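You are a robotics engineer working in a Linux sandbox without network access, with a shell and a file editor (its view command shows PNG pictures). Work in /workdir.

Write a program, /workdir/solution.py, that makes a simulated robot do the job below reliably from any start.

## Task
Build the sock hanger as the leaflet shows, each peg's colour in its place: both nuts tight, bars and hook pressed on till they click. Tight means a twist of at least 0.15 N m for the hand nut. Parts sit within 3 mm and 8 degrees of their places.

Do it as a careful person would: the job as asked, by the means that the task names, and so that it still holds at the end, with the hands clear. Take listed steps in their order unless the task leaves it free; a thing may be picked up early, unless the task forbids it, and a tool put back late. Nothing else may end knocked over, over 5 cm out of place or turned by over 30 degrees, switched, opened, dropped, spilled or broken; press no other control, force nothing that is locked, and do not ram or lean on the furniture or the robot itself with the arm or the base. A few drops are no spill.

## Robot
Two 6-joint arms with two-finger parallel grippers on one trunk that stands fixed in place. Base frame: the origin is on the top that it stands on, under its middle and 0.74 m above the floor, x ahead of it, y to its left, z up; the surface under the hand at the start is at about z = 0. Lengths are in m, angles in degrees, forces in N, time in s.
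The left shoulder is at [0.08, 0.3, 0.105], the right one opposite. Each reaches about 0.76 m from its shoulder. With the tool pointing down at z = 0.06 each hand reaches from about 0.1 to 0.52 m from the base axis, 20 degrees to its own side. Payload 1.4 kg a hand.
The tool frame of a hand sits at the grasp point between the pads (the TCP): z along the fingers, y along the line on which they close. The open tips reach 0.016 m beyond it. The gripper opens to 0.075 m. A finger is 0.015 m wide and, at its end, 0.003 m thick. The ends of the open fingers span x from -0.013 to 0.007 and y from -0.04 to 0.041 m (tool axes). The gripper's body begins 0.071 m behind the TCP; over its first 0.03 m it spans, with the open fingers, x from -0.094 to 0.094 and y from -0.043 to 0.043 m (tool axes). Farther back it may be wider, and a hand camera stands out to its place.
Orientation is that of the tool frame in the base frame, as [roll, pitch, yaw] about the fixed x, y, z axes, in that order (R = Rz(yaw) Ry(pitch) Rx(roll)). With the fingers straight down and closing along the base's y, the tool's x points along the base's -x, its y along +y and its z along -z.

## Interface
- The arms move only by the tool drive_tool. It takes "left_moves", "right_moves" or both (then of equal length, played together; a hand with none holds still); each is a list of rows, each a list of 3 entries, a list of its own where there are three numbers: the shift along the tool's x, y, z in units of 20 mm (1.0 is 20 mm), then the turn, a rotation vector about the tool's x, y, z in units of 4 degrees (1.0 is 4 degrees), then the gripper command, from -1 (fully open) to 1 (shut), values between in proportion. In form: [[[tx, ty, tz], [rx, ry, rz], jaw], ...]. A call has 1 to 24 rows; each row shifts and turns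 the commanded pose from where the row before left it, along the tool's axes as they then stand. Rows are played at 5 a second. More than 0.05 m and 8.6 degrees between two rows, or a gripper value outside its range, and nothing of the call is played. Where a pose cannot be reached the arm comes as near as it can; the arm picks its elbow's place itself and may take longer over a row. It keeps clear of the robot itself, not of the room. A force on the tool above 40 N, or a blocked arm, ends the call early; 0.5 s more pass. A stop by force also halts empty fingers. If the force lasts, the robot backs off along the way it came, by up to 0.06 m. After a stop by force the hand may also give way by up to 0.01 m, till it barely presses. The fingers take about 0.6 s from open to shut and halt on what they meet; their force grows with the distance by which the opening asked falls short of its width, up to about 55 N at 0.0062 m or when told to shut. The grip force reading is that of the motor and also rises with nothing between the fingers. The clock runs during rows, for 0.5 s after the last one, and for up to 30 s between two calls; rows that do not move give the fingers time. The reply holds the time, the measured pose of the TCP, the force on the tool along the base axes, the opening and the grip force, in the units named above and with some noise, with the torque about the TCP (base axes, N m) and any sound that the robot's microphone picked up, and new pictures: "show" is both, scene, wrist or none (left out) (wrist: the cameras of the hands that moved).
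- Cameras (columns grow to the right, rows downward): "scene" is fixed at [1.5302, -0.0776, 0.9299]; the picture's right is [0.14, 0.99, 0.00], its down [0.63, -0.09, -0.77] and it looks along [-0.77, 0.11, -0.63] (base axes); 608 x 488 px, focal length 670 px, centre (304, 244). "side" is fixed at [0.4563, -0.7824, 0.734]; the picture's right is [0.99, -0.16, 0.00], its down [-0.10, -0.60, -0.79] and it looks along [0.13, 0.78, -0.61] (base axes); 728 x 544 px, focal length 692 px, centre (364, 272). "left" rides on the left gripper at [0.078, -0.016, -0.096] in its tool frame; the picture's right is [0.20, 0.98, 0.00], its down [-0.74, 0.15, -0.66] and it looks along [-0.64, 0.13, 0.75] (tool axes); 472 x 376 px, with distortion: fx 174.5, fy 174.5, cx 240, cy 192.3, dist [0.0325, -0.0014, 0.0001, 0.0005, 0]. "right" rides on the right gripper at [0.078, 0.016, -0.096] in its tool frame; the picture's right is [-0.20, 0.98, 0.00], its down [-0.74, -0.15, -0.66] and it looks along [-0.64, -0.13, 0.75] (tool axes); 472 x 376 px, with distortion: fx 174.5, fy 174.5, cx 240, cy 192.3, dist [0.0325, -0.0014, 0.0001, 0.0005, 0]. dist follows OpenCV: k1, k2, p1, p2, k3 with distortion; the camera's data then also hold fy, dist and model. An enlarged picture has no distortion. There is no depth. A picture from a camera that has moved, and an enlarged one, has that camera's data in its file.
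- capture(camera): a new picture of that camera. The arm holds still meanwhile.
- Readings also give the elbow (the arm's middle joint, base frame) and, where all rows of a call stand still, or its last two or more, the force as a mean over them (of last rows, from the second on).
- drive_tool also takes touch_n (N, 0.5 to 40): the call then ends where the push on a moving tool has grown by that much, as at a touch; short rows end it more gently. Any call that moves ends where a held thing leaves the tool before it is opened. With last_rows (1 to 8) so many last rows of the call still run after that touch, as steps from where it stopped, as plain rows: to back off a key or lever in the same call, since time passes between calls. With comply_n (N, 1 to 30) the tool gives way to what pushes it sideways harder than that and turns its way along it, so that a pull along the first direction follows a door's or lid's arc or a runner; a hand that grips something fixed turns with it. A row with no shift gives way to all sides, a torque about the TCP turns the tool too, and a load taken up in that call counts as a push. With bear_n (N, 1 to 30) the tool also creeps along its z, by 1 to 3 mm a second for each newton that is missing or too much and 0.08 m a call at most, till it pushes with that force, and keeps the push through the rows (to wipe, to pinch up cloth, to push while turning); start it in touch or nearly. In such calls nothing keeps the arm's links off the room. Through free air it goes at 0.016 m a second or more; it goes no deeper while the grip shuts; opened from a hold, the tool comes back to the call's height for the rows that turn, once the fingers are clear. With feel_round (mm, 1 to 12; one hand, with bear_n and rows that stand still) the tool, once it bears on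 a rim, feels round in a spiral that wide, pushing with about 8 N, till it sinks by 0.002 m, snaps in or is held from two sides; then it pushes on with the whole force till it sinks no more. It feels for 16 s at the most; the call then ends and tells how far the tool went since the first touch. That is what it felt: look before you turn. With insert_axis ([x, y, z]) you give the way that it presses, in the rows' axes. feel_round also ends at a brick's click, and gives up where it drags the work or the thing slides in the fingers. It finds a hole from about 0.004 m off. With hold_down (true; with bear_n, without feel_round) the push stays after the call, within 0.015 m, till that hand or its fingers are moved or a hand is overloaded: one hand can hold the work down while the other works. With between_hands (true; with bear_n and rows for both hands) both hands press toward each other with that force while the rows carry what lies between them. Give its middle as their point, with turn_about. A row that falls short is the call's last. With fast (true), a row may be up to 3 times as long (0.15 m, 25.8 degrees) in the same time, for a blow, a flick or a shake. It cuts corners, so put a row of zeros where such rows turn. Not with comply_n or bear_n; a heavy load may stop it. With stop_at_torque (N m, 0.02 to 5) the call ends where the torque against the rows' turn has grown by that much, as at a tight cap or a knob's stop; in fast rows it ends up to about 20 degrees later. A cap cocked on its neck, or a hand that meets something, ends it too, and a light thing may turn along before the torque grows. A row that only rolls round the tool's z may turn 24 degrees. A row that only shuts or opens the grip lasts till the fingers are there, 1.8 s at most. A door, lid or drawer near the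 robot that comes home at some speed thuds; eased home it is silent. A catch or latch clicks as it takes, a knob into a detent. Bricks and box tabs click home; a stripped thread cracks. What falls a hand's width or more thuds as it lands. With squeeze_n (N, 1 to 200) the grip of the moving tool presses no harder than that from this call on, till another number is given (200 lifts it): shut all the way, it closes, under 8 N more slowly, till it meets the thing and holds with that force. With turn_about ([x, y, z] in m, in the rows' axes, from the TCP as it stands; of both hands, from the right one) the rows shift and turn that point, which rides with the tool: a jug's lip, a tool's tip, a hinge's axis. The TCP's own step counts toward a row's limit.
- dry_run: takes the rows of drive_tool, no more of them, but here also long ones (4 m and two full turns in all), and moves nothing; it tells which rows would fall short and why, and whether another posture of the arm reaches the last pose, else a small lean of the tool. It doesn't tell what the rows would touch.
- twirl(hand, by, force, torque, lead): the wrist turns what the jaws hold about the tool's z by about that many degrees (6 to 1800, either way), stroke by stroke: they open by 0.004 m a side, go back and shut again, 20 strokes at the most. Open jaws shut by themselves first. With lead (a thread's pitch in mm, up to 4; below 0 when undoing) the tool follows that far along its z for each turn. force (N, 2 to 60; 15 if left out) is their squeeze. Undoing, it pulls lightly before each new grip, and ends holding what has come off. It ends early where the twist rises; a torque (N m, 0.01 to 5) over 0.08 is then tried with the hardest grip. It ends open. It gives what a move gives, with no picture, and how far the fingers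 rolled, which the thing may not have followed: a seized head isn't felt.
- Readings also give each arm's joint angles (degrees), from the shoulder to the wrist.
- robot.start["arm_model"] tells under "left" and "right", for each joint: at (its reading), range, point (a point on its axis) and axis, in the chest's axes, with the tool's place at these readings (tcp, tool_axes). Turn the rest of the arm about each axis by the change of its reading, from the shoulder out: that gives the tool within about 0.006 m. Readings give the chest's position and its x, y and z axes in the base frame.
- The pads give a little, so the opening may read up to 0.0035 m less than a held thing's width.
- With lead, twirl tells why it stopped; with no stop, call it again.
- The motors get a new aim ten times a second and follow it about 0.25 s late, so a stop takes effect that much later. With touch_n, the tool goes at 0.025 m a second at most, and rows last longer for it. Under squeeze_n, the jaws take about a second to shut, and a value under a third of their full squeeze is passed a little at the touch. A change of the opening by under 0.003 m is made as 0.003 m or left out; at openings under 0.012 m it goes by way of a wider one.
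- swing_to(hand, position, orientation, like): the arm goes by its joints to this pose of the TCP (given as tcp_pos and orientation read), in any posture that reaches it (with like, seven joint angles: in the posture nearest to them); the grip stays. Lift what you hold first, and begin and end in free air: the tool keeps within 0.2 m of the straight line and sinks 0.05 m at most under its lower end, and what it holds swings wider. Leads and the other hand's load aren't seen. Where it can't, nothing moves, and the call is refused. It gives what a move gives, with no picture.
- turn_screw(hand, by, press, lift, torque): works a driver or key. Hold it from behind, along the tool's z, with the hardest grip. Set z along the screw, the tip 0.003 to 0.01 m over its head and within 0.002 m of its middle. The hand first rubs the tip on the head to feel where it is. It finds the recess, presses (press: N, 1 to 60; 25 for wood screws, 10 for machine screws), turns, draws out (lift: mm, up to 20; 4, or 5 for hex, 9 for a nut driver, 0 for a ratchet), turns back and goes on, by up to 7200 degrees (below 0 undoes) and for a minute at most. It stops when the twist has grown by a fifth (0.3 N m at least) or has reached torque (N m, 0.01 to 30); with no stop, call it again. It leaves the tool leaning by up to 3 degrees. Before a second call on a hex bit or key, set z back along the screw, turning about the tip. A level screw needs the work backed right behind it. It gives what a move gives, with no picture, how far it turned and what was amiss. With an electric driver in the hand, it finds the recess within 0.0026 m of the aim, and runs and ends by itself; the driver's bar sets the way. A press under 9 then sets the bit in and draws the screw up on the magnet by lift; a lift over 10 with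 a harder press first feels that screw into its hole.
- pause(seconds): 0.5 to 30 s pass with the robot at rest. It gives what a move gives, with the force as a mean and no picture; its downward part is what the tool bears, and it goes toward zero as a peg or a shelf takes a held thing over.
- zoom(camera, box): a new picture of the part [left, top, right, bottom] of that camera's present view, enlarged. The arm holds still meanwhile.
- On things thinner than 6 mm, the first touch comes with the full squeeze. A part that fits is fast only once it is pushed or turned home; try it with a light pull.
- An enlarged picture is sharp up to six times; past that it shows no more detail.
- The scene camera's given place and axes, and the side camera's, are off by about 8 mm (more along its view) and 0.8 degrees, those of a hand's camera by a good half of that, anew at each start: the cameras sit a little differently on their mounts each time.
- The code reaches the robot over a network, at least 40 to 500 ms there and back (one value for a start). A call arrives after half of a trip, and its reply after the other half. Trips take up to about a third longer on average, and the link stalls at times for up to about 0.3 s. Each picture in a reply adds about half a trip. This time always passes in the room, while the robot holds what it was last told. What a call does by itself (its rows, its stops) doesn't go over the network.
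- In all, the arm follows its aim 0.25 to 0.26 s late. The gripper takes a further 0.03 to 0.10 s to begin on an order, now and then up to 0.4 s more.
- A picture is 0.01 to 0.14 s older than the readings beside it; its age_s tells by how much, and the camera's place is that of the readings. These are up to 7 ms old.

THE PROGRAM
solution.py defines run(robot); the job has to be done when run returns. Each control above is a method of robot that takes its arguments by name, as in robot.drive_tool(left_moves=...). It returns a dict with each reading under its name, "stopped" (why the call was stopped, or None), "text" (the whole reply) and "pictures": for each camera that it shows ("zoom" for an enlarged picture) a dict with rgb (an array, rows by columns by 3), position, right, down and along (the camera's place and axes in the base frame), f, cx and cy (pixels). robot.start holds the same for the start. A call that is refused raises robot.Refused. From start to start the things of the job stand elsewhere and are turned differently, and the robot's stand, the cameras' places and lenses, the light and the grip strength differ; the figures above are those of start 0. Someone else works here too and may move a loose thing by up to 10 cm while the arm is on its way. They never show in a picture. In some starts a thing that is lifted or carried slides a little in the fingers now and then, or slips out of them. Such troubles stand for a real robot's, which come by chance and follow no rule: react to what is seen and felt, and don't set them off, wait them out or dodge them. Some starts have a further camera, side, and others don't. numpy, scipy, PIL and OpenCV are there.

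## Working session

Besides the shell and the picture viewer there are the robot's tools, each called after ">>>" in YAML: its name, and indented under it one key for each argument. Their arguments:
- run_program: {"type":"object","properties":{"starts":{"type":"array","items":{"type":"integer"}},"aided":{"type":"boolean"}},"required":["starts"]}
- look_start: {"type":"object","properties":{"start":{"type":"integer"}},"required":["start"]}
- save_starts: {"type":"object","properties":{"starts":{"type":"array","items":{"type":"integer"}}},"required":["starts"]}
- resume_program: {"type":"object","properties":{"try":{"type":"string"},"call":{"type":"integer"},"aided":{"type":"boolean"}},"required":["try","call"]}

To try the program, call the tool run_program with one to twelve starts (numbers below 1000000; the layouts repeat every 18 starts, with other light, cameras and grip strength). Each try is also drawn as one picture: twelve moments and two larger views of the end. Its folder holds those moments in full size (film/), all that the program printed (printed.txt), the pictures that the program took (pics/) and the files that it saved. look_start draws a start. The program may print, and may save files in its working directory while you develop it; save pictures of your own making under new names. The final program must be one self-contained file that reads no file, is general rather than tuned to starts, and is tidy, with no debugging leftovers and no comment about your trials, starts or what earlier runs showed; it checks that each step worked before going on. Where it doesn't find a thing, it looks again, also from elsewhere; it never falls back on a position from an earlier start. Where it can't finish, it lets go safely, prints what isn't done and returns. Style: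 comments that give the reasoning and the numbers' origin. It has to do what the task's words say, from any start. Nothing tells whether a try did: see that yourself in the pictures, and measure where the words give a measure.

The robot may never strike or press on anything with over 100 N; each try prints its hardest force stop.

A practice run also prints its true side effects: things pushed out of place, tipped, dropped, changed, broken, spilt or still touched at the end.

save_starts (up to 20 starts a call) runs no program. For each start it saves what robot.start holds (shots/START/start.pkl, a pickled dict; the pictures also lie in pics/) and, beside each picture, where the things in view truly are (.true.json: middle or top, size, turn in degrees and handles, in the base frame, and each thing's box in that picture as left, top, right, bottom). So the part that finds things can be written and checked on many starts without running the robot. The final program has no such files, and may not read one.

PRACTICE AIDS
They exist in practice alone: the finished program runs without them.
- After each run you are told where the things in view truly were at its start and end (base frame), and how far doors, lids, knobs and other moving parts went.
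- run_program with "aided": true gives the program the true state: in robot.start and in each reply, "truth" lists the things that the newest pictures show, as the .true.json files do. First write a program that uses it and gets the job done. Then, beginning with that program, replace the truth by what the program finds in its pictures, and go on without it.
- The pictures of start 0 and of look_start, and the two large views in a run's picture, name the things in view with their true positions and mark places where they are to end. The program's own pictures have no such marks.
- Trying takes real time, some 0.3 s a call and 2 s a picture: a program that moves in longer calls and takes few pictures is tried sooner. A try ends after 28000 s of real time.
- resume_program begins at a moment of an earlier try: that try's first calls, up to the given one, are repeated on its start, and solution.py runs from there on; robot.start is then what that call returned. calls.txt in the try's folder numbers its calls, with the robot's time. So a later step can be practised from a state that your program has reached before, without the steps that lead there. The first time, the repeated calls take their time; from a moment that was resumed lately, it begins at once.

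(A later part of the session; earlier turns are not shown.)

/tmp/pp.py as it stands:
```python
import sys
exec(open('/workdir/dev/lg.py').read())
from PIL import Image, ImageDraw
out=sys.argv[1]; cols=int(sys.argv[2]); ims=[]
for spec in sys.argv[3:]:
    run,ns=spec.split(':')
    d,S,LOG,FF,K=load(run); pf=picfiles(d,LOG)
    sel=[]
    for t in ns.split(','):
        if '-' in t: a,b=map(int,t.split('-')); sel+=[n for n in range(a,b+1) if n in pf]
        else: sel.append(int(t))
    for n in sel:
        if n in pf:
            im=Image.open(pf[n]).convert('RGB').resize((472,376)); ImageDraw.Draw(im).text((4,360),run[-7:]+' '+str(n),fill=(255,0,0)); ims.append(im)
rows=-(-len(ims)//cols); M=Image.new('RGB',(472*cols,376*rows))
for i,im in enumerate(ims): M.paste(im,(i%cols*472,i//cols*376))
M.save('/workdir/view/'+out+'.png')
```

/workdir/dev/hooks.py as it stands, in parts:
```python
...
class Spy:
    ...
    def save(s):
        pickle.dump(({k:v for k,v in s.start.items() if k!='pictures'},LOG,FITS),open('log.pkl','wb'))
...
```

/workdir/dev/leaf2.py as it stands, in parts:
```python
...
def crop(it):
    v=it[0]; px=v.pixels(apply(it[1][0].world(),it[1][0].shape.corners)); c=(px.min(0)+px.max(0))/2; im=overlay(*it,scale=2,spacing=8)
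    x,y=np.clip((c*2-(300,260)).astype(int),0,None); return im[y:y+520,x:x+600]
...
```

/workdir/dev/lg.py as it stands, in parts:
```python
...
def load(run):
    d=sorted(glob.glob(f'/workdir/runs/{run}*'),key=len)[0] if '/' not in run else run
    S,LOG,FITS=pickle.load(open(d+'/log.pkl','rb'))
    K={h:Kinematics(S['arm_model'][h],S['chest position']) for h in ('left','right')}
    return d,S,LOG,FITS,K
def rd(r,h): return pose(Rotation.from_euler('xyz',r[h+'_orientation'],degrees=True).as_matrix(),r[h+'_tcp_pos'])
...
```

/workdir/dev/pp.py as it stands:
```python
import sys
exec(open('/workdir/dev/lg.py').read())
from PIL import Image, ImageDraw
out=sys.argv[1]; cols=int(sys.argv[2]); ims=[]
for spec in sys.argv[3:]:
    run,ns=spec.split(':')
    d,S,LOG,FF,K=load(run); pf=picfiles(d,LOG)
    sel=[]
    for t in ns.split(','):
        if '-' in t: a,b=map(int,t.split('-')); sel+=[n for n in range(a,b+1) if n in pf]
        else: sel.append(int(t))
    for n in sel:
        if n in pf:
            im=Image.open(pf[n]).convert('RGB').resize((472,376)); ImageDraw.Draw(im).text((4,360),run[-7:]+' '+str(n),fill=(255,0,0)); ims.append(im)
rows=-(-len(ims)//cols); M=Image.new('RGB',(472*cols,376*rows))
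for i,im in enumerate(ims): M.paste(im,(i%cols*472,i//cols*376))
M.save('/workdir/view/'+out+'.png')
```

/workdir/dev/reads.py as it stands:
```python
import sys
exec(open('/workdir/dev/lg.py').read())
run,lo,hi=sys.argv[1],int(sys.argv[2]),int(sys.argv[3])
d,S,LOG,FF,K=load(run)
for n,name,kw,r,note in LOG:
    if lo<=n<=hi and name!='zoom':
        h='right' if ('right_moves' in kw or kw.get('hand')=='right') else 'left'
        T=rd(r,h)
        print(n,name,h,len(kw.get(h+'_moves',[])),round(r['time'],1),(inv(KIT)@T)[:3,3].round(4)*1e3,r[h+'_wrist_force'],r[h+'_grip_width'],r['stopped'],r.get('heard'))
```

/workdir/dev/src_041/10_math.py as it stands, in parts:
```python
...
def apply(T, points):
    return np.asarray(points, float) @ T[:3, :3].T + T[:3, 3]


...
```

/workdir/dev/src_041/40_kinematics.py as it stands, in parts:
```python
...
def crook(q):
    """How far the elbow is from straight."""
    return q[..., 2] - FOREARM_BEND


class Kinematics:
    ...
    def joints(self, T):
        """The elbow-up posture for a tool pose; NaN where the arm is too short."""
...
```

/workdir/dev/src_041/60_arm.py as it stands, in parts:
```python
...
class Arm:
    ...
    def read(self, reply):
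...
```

View /workdir/view/m57.png

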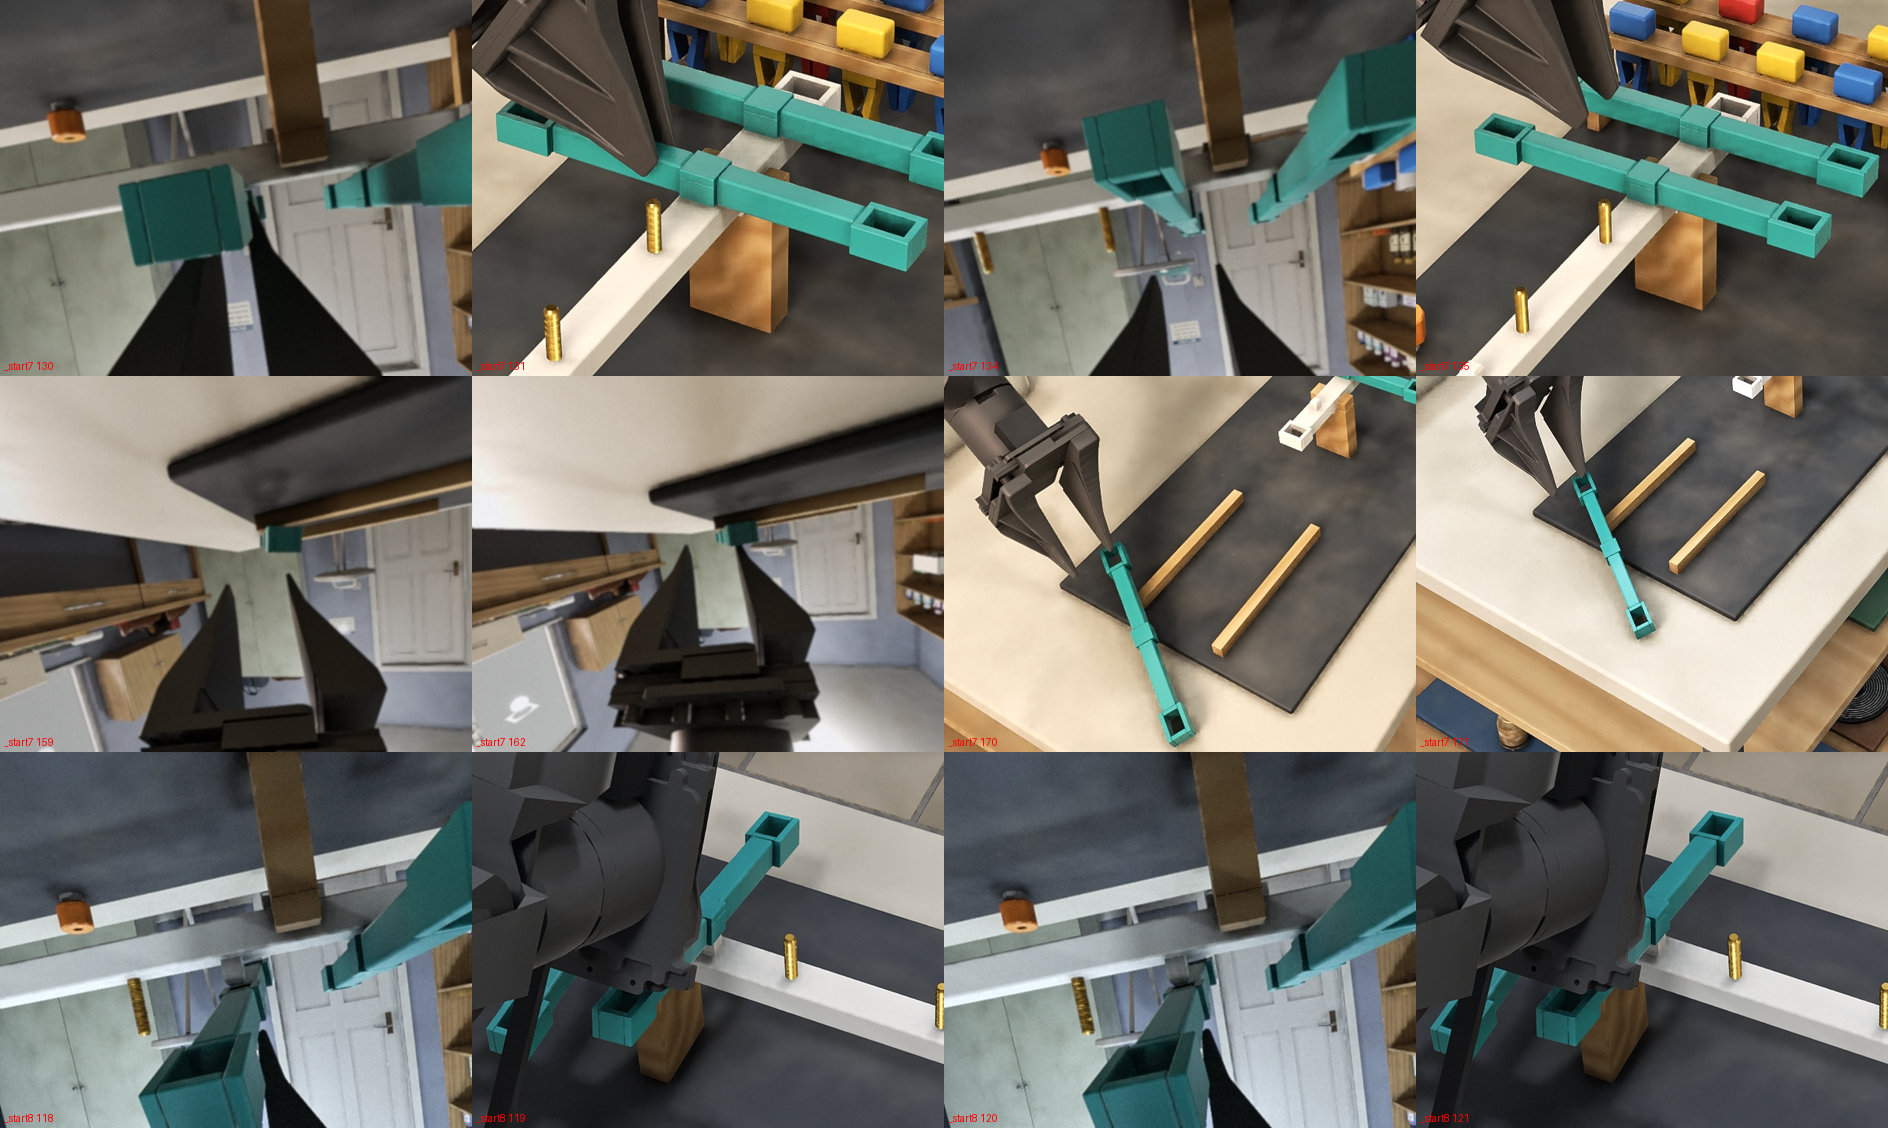

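```bash
cd /workdir; export OMP_NUM_THREADS=1; python3 dev/reads.py 041_start8 419 470 | cut -c1-150; python3 dev/pp.py m58 4 041_start8:420,452-472
```

```text
419 pause left 0 525.0 [-360.7   38.5  384. ] [0.4, 0.9, 0.5] 0.0321 None None
421 drive_tool right 1 527.5 [ 41.9  -8.9 130.8] [4.6, 1.8, 3.7] 0.0202 None None
422 drive_tool right 12 530.7 [ 22.6 -10.7 150.3] [3.8, 1.4, 3.6] 0.0201 None None
423 drive_tool right 1 531.9 [ 22.8 -12.2 147.6] [4.5, 1.5, 1.4] 0.0341 None None
424 drive_tool right 12 535.1 [ 40.7  -6.6 138.6] [-10.0, -1.6, -3.0] 0.0341 None None
425 swing_to right 0 536.1 [ 39.2 -11.  123. ] [3.8, 0.0, 1.6] 0.0341 None None
426 swing_to right 0 537.0 [ 39.4 -11.2 130.5] [-2.6, 0.1, -2.6] 0.0341 None None
427 swing_to right 0 538.0 [ 39.  -11.  134.8] [-2.1, -0.4, -2.0] 0.0341 None None
428 drive_tool right 1 539.8 [ 42.1  -9.9 138.5] [0.6, 0.6, 0.7] 0.0213 None None
429 drive_tool right 12 543.0 [ 20.7 -12.7 156.7] [5.0, 2.0, 2.6] 0.0215 None None
430 drive_tool right 1 544.1 [ 21.  -13.5 155.3] [1.3, 0.3, -0.2] 0.0344 None None
431 drive_tool right 12 547.3 [ 44.8  -3.7 135.2] [-7.9, -0.1, -3.6] 0.0347 None None
432 swing_to right 0 548.3 [ 41.3  -9.1 127.8] [-8.0, -1.3, -2.9] 0.0344 None None
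433 swing_to right 0 549.3 [ 39.6  -9.6 142.5] [-3.1, -0.4, -3.0] 0.0344 None None
434 swing_to right 0 550.3 [ 37.2  -8.9 130.3] [-4.2, -0.9, -0.3] 0.0344 None None
435 drive_tool right 1 552.4 [ 38.7  -7.9 123.6] [-5.8, -0.5, -0.1] 0.0204 None None
436 drive_tool right 12 555.6 [ 21.8 -11.3 144.2] [6.6, 2.5, 2.0] 0.0204 None None
437 drive_tool right 1 556.8 [ 21.6 -12.6 141.6] [4.7, 2.9, 1.1] 0.0344 None None
438 drive_tool right 12 560.1 [ 40.7  -7.4 138. ] [1.7, 0.8, 3.2] 0.0344 None None
439 swing_to right 0 561.1 [ 39.5  -8.1 132.7] [-8.5, -1.2, -2.6] 0.0344 None None
440 swing_to right 0 562.1 [ 37.1  -8.6 134.3] [-1.6, 0.1, -1.3] 0.0344 None None
441 drive_tool right 1 563.9 [ 38.3  -8.1 141.8] [5.7, -0.3, 2.3] 0.0215 None None
442 drive_tool right 12 567.1 [ 23.4 -12.4 152.1] [4.8, 3.3, 3.6] 0.0213 None None
443 drive_tool right 1 568.2 [ 21.9 -17.  142.5] [2.0, 1.5, 0.8] 0.0343 None None
444 drive_tool right 12 571.4 [ 42.9  -4.2 144.1] [-9.3, -0.6, -1.7] 0.0345 None None
445 swing_to right 0 572.4 [ 40.9 -10.4 126.7] [-9.1, -0.1, -3.6] 0.0343 None None
446 swing_to right 0 573.4 [ 41.4  -9.8 139.1] [2.4, 1.0, 0.5] 0.0343 None None
447 swing_to right 0 574.4 [ 37.3 -10.5 125.5] [3.6, -0.6, 1.9] 0.0343 None None
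448 drive_tool right 1 576.4 [ 38.9  -6.8 123.8] [6.0, 0.5, 5.0] 0.0202 None None
449 drive_tool right 12 579.6 [ 25.5 -12.9 148.5] [5.1, 3.2, 1.3] 0.0204 None None
450 drive_tool right 1 580.5 [ 23.3 -12.9 147.8] [3.0, 1.6, 0.7] 0.0342 None None
451 drive_tool right 12 583.7 [ 46.5  -4.2 143.4] [-9.5, 0.0, -2.8] 0.0343 None None
452 pause left 0 585.3 [-361.4   38.4  383.8] [0.2, 0.2, 0.5] 0.0321 None None
454 pause left 0 588.1 [-361.4   38.4  383.8] [0.2, 0.9, 0.6] 0.0321 None None
455 pause left 0 589.7 [-361.4   38.4  383.8] [0.2, -0.9, -0.1] 0.0321 None None
459 pause left 0 594.9 [-361.5   38.3  383.8] [-0.3, 0.6, -0.8] 0.0321 None None
461 swing_to right 0 599.0 [ 42.8  -6.2 136.7] [-8.2, -2.1, -1.0] 0.0343 None None
462 swing_to right 0 600.0 [ 38.9 -11.6 134.5] [9.6, -1.0, 2.3] 0.0343 None None
463 drive_tool right 1 602.8 [ 33.2 -13.5 141.7] [-4.1, -0.4, -0.8] 0.0 None None
464 drive_tool right 1 604.1 [ 33.2 -12.8 142.3] [6.5, 0.7, 2.1] 0.034 None None
465 drive_tool right 1 605.1 [ 33.2 -12.8 142.1] [4.7, 0.1, 2.2] 0.034 None None
466 drive_tool right 3 606.7 [ 39.  -19.9 179.3] [3.5, 1.0, 0.3] 0.034 None None
```

View /workdir/view/m58.png

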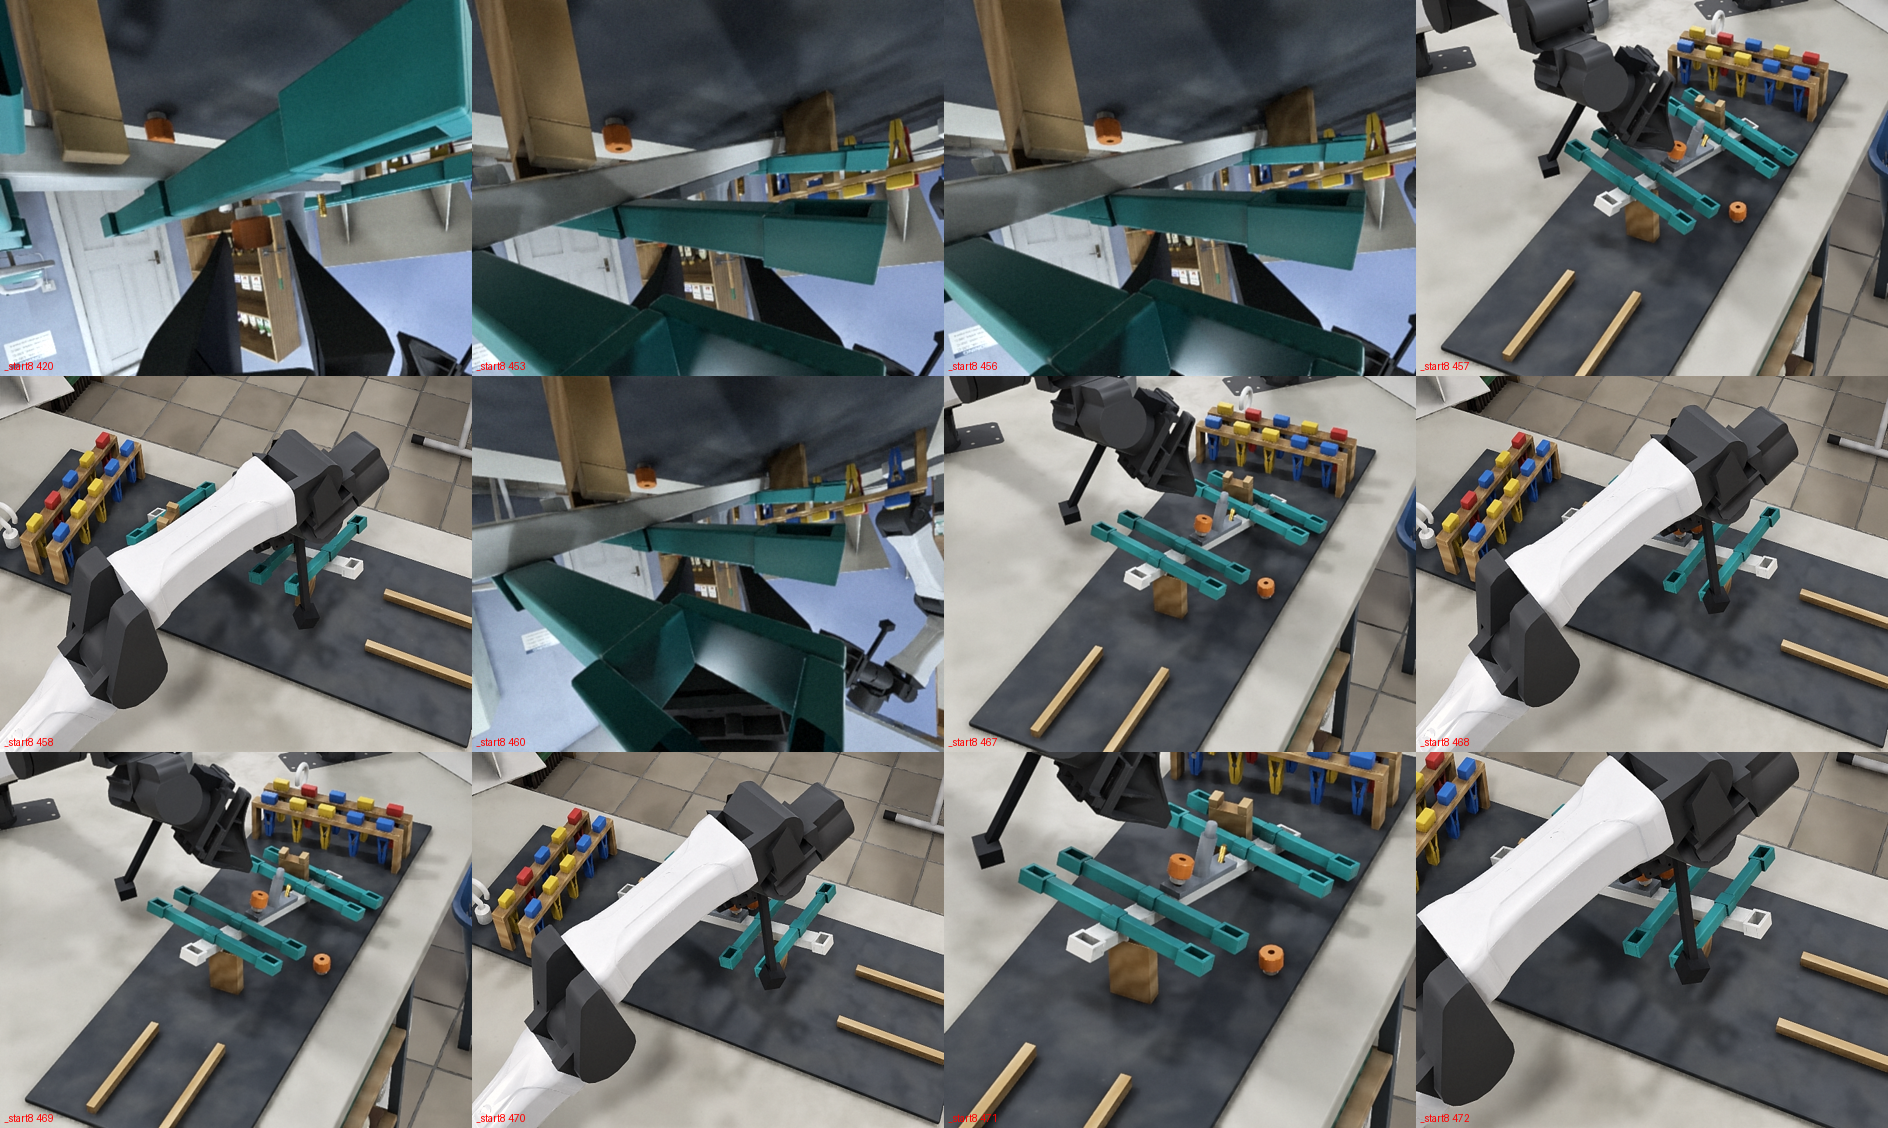

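```bash
cd /workdir; export OMP_NUM_THREADS=1; cat src/40_kinematics.py | sed -n 1,96p | grep -n "crook" -A6 | head -30; cat > dev/strokes.py <<'E'
import sys
exec(open('/workdir/dev/lg.py').read())
for run in sys.argv[1:]:
    d,S,LOG,FF,K=load(run)
    rows={'left':[],'right':[]}
    prev={}
    for i,(n,name,kw,r,note) in enumerate(LOG):
        if name=='drive_tool' and kw.get('squeeze_n') in (15,40,45,50,55):
            h='right' if 'right_moves' in kw else 'left'
            nx=[e for e in LOG[i+1:i+4] if e[1]=='drive_tool']
            T0=rd(LOG[i-1][3],h) if h+'_tcp_pos' in LOG[i-1][3] else rd(r,h)
            T=rd(r,h); T2=rd(nx[0][3],h)
            tip=lambda T: apply(T,(6*MM,0,TIP*MM))[2]*1e3
            rows[h].append((crook(K[h].joints(T))/DEG,crook(K[h].joints(T2))/DEG,tip(T),tip(T)-tip(T0),tip(T2),kw['squeeze_n']))
    for h in rows:
        a=np.array(rows[h])
        if len(a): print(run,h,len(a),'crook',a[:,0].mean().round(),a[:,1].mean().round(),'z sd at grip',np.std(np.diff(a[:,2])/1.414).round(1),'jump on shutting',np.abs(a[:,3]).max().round(1),'z sd end',np.std(np.diff(a[:,4])/1.414).round(1))
E
python3 dev/strokes.py 041_start{3,4,6,7,8,12,15,16} 038_start{2,11}
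```

```text
33:def crook(q):
34-    """How far the elbow is from straight."""
35-    return q[..., 2] - FOREARM_BEND
36-
37-
38-class Kinematics:
39-    """Joint vectors hold the six real joints (radians): swing, shoulder, elbow, wrist pitch,
--
95:        room = np.minimum(np.minimum(q - self.low, self.high - q).min(-1), crook(q) - 12 * DEG)
96-        return np.nan_to_num(room, nan=-1.0)
041_start3 left 20 crook 35.0 38.0 z sd at grip 1.7 jump on shutting 3.1 z sd end 2.5
041_start3 right 36 crook 29.0 81.0 z sd at grip 2.0 jump on shutting 3.2 z sd end 2.1
041_start4 left 18 crook 33.0 33.0 z sd at grip 1.0 jump on shutting 2.7 z sd end 2.2
041_start4 right 35 crook 35.0 85.0 z sd at grip 2.1 jump on shutting 9.3 z sd end 1.9
041_start6 left 19 crook 36.0 36.0 z sd at grip 2.0 jump on shutting 5.4 z sd end 2.0
041_start6 right 42 crook 30.0 70.0 z sd at grip 2.1 jump on shutting 6.9 z sd end 2.1
041_start7 left 18 crook 31.0 32.0 z sd at grip 2.8 jump on shutting 7.1 z sd end 2.8
041_start7 right 38 crook 27.0 78.0 z sd at grip 3.5 jump on shutting 6.6 z sd end 2.9
041_start8 right 11 crook 26.0 79.0 z sd at grip 9.4 jump on shutting 7.5 z sd end 4.8
041_start12 left 19 crook 37.0 37.0 z sd at grip 1.7 jump on shutting 3.6 z sd end 1.6
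041_start12 right 40 crook 28.0 70.0 z sd at grip 2.2 jump on shutting 7.5 z sd end 2.1
041_start15 left 18 crook 31.0 38.0 z sd at grip 2.1 jump on shutting 4.7 z sd end 1.9
041_start15 right 35 crook 28.0 79.0 z sd at grip 3.1 jump on shutting 9.1 z sd end 2.7
041_start16 left 18 crook 35.0 40.0 z sd at grip 1.8 jump on shutting 2.9 z sd end 2.2
041_start16 right 35 crook 32.0 78.0 z sd at grip 2.3 jump on shutting 6.9 z sd end 2.2
038_start2 left 19 crook 35.0 36.0 z sd at grip 1.4 jump on shutting 3.9 z sd end 2.0
038_start2 right 37 crook 27.0 78.0 z sd at grip 2.1 jump on shutting 6.4 z sd end 1.9
038_start11 left 19 crook 35.0 38.0 z sd at grip 1.4 jump on shutting 3.4 z sd end 1.4
038_start11 right 38 crook 26.0 79.0 z sd at grip 3.5 jump on shutting 9.0 z sd end 3.1
```

```bash
cd /workdir; export OMP_NUM_THREADS=1; grep "leaflet" runs/041_start3/trace.txt | cut -c1-250 | head -60; python3 dev/pp.py m59 4 041_start3:44-47,972-981,984-986
```

```text
[4 0s] fit 8 0.84/198 leaflet:35.6,1.9(0.84/198) cpu0.0
[4 0s] fit 9 0.84/198 leaflet:25.3,3.1(0.84/198) cpu0.0
[4 0s] fit 10 0.84/198 leaflet:56.8,2.8(0.84/198) cpu0.0
[4 0s] fit 11 0.84/198 leaflet:61.8,2.7(0.84/198) cpu0.0
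[4 0s] fit 12 0.84/198 leaflet:40.3,1.9(0.84/198) cpu0.0
[4 0s] fit 13 0.85/198 leaflet:30.3,8.0(0.85/198) cpu0.0
[4 0s] fit 14 0.84/198 leaflet:60.6,6.5(0.84/198) cpu0.0
[4 0s] fit 15 0.84/198 leaflet:11.9,5.8(0.84/198) cpu0.0
[4 0s] fit 16 0.84/198 leaflet:45.6,4.2(0.84/198) cpu0.0
[4 0s] fit 17 0.84/198 leaflet:33.5,6.7(0.84/198) cpu0.0
[4 0s] fit 18 0.84/198 leaflet:39.4,3.5(0.84/198) cpu0.0
[4 0s] fit 19 0.84/198 leaflet:54.2,1.5(0.84/198) cpu0.0
[4 0s] fit 20 0.84/198 leaflet:40.1,0.6(0.84/198) cpu0.0
[4 0s] fit 21 0.84/198 leaflet:75.1,0.6(0.84/198) cpu0.0
[4 0s] fit 22 0.84/198 leaflet:67.0,4.7(0.84/198) cpu0.0
[4 0s] fit 23 0.84/198 leaflet:22.6,5.9(0.84/198) cpu0.0
[4 0s] fit 24 0.84/198 leaflet:35.5,9.9(0.84/198) cpu0.0
[4 0s] fit 25 0.84/198 leaflet:18.4,0.9(0.84/198) cpu0.0
[4 0s] fit 26 0.84/198 leaflet:15.4,13.6(0.84/198) cpu0.0
[4 0s] fit 27 0.84/198 leaflet:44.2,7.9(0.84/198) cpu0.0
[4 0s] leaflet 0.8484848484848485
[31 33s] plan leaflet 1.9 10 [('left', [-63.0, -166.0, -0.0], (69, 9), 57), ('left', [-744.0, 183.0, -0.0], (69, 69), 90)]
[35 59s] fit 128 0.93/1546 left:3.1,0.5 cam:1.1,0.1 cam:2.5,0.1 leaflet:3.5,0.8(0.91/433) cpu0.3
[35 59s] leaflet [ -63.54 -166.12    0.      0.      0.     -3.26]
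[41 66s] fit 129 0.83/359 leaflet:8.5,0.9(0.83/359) cpu0.1
[41 66s] leaflet [ -58.2  -160.37   35.93    1.     -0.61   -2.82]
[46 80s] fit 130 0.88/339 leaflet:10.8,2.3(0.88/339) cpu0.1
[46 80s] leaflet [-730.36  186.47   66.4    -0.76   -1.     57.36]
[54 89s] fit 131 0.90/957 left:9.3,1.0 cam:0.9,0.0 cam:3.0,0.0 leaflet:14.0,0.1(0.88/409) cpu0.2
[54 89s] leaflet [-756.12  187.33    0.     -0.     -0.     56.15]
[968 1338s] plan leaflet 2.1 36 [('left', [-761.0, 176.0, -0.0], (71, 68), 96), ('left', [-60.0, -163.0, 0.0], (71, 7), 52)]
[973 1346s] fit 288 0.71/814 BAD[0.8, 0.71, 0.16] left:8.2,1.7 cam:0.8,0.0 cam:0.5,0.0 leaflet:3.2,8.1(0.57/396) cpu0.1
[977 1349s] fit 289 0.77/813 BAD[0.87, 0.76, 0.28] x5 left:10.2,2.0 cam:1.2,0.0 cam:0.9,0.0 leaflet:5.2,9.0(0.71/395) cpu0.6
[979 1349s] fit 291 0.75/813 BAD[0.85, 0.75, 0.19] x5 left:8.8,1.6 cam:1.1,0.0 cam:1.0,0.0 leaflet:4.0,8.7(0.66/395) cpu0.5
[980 1349s] fit 292 0.75/881 BAD[0.87, 0.79, 0.23, 0.23] x5 left:17.7,3.8 cam:0.8,0.0 cam:0.1,0.0 leaflet:6.0,9.2(0.66/463) cpu0.6
[980 1349s] leaflet [-756.12  187.33    0.     -0.     -0.     56.15]
[980 1349s] TROUBLE the leaflet is not where it was
[984 1355s] fit 293 0.22/111 BAD[0.21, 0.23] leaflet:45.8,7.0(0.22/111) cpu0.1
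[984 1355s] fit 294 0.20/109 BAD[0.18, 0.23] leaflet:59.1,1.3(0.20/109) cpu0.0
[984 1355s] fit 295 0.16/106 BAD[0.25, 0.06] leaflet:39.8,3.1(0.16/106) cpu0.0
[984 1355s] fit 296 0.15/106 BAD[0.15, 0.16] leaflet:27.1,7.7(0.15/106) cpu0.0
[984 1355s] fit 297 0.18/113 BAD[0.17, 0.18] leaflet:46.6,5.3(0.18/113) cpu0.0
[984 1355s] fit 298 0.09/99 BAD[0.1, 0.09] leaflet:34.2,4.8(0.09/99) cpu0.0
[984 1355s] fit 299 0.16/108 BAD[0.21, 0.1] leaflet:19.5,4.5(0.16/108) cpu0.0
[984 1355s] fit 300 0.15/104 BAD[0.15, 0.16] leaflet:12.4,6.0(0.15/104) cpu0.0
[984 1355s] fit 301 0.15/106 BAD[0.14, 0.16] leaflet:37.9,0.7(0.15/106) cpu0.0
[984 1355s] fit 302 0.21/110 BAD[0.21, 0.2] leaflet:41.3,2.1(0.21/110) cpu0.0
[984 1355s] fit 303 0.50/135 leaflet:25.0,7.7(0.50/135) cpu0.0
[984 1355s] fit 304 0.26/82 BAD[0.32, 0.17] leaflet:14.8,5.9(0.26/82) cpu0.0
[984 1355s] fit 305 0.34/96 BAD[0.35, 0.33] leaflet:2.6,16.3(0.34/96) cpu0.0
[984 1355s] fit 306 0.37/100 BAD[0.39, 0.35] leaflet:33.0,11.3(0.37/100) cpu0.0
[984 1355s] fit 307 0.46/71 leaflet:26.7,4.3(0.46/71) cpu0.0
[984 1355s] fit 308 0.17/109 BAD[0.32, 0.13] leaflet:12.7,3.2(0.17/109) cpu0.0
[984 1355s] fit 309 0.41/74 BAD[0.44, 0.35] leaflet:4.8,12.6(0.41/74) cpu0.0
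[984 1355s] fit 310 0.21/126 BAD[0.21, 0.2] leaflet:14.7,1.1(0.21/126) cpu0.0
[984 1355s] fit 311 0.45/73 leaflet:11.5,5.5(0.45/73) cpu0.0
[984 1355s] fit 312 0.22/50 BAD[0.0, 0.22] leaflet:14.2,3.3(0.22/50) cpu0.0
[984 1355s] leaflet 0.55
[984 1355s] plan leaflet 2.1 36 [('left', [-761.0, 176.0, -0.0], (71, 68), 96), ('left', [-60.0, -162.0, 0.0], (71, 7), 52)]
[988 1359s] fit 313 0.48/826 BAD[0.56, 0.46, 0.12] left:2.5,0.6 cam:0.2,0.0 cam:0.2,0.0 leaflet:5.6,3.5(0.12/407) cpu0.2
```

View /workdir/view/m59.png

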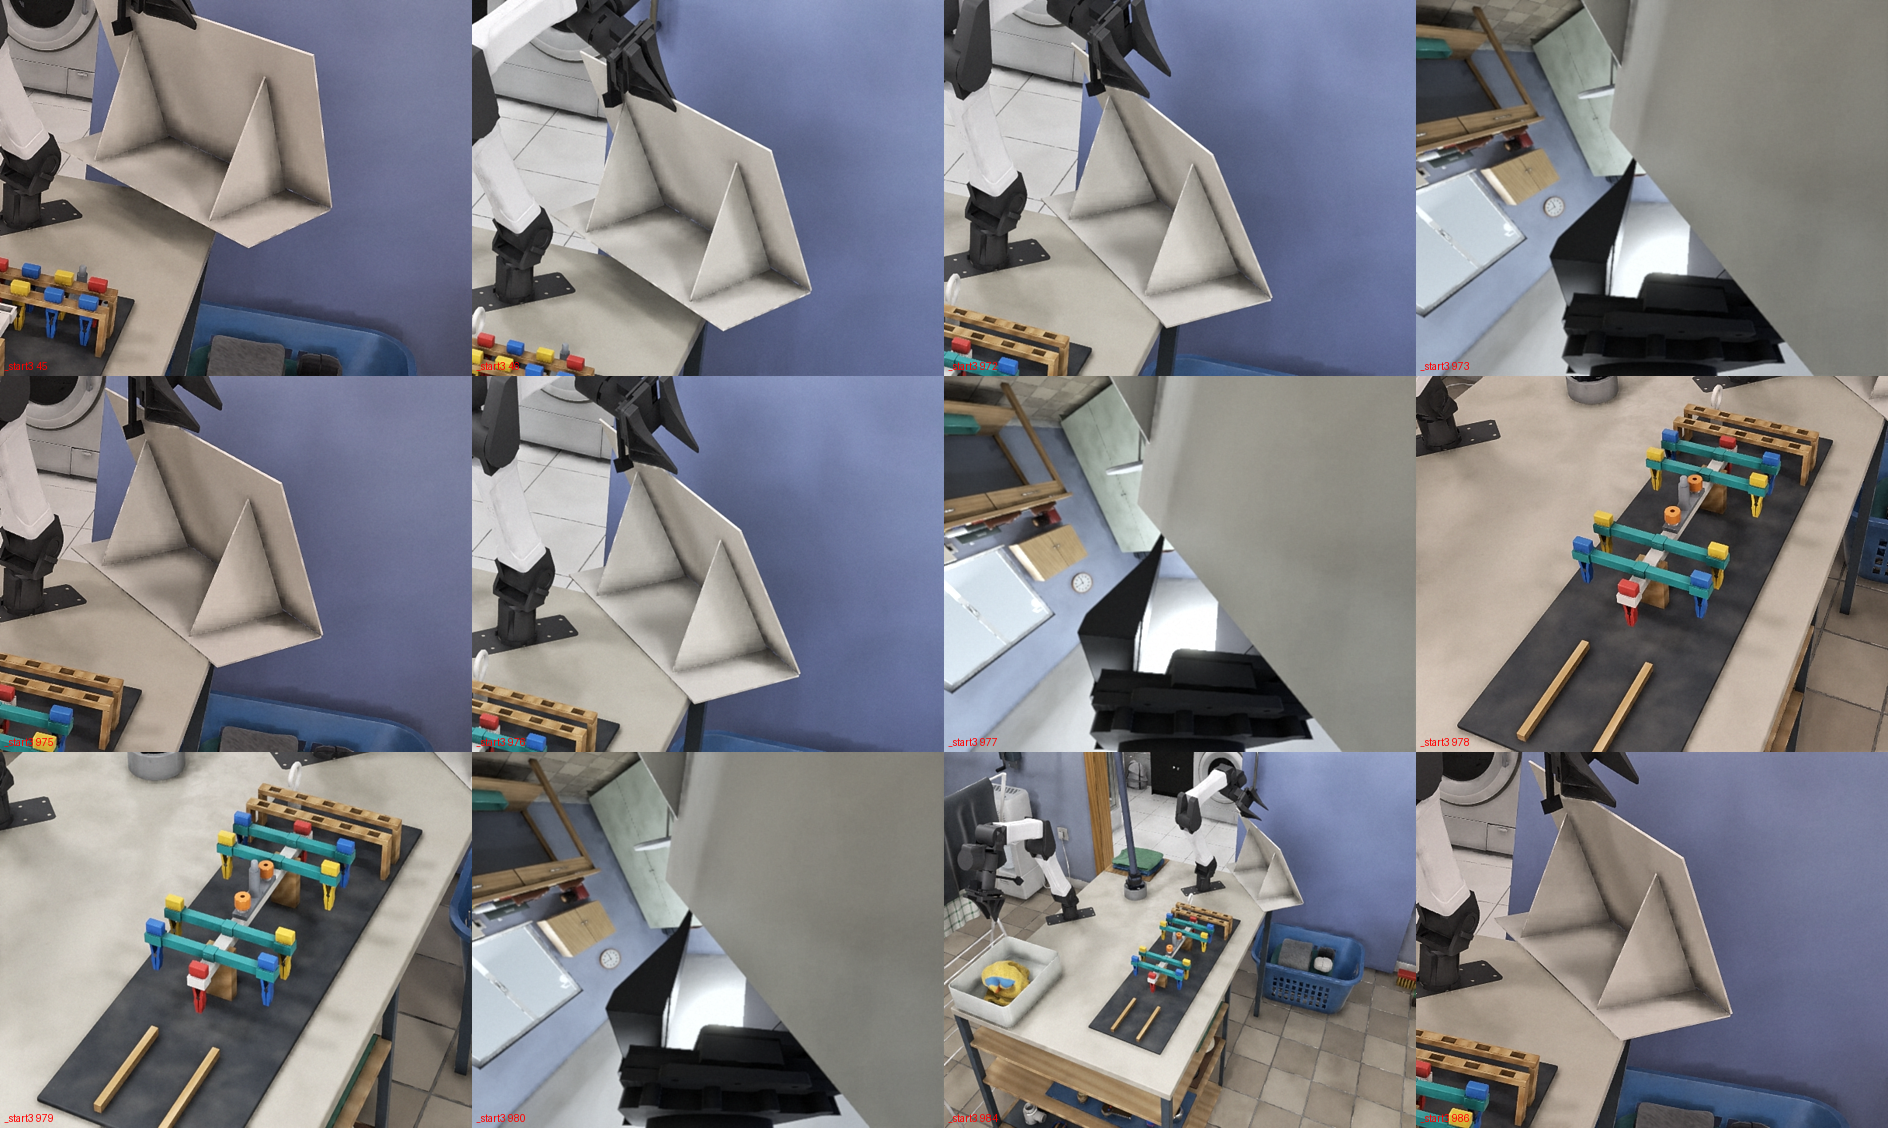

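```bash
cd /workdir; ls runs/041_start3/film | head -30; python3 - <<'E'
import glob
from PIL import Image, ImageDraw
fs=sorted(glob.glob('/workdir/runs/041_start3/film/*.png'))
M=Image.new('RGB',(400*5,400*3))
for i,f in enumerate(fs[:15]):
    im=Image.open(f).convert('RGB'); 
    if i==0: print(im.size)
    im=im.crop((230,0,430,200)).resize((400,400),Image.BICUBIC); ImageDraw.Draw(im).text((4,380),f.split('/')[-1],fill=(255,0,0)); M.paste(im,(i%5*400,i//5*400))
M.save('/workdir/view/m60.png')
E
python3 dev/reads.py 041_start3 960 990 | cut -c1-150
```

```text
00_0s.png
01_54s.png
02_108s.png
03_160s.png
04_222s.png
05_340s.png
06_476s.png
07_728s.png
08_855s.png
09_1003s.png
10_1238s.png
11_1397s.png
(640, 400)
961 swing_to left 0 1333.3 [-173.2    0.8  151.8] [3.0, -3.9, 1.0] 0.012 None None
964 drive_tool left 6 1335.8 [-174.2    1.2  107.1] [1.9, -2.5, 0.4] 0.012 None None
965 drive_tool left 1 1336.8 [-174.7    0.8  106.4] [1.4, -2.3, 0.4] 0.029 None None
966 drive_tool left 3 1338.1 [-174.9   -5.2  132.8] [2.4, -2.5, 1.3] 0.029 None None
969 drive_tool left 24 1344.4 [-567.1   86.5  297.6] [2.1, 0.1, -2.1] 0.0451 None None
970 drive_tool left 4 1345.8 [-623.4  117.5  286.8] [0.7, 2.9, 1.5] 0.0451 None None
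974 pause left 0 1348.7 [-623.5  117.5  286.7] [2.1, 2.2, 0.7] 0.0451 None None
981 drive_tool left 1 1352.9 [-623.5  117.6  286.6] [3.2, 2.7, -0.6] 0.0451 None None
982 drive_tool left 5 1354.6 [-624.1  111.3  323.1] [6.1, 3.0, -3.1] 0.0451 None None
985 drive_tool left 9 1359.1 [-617.7  117.7  290.4] [5.1, 3.1, -1.2] 0.0451 None None
989 pause left 0 1362.0 [-617.8  117.7  289.5] [3.6, 2.3, -0.9] 0.0451 None None
```

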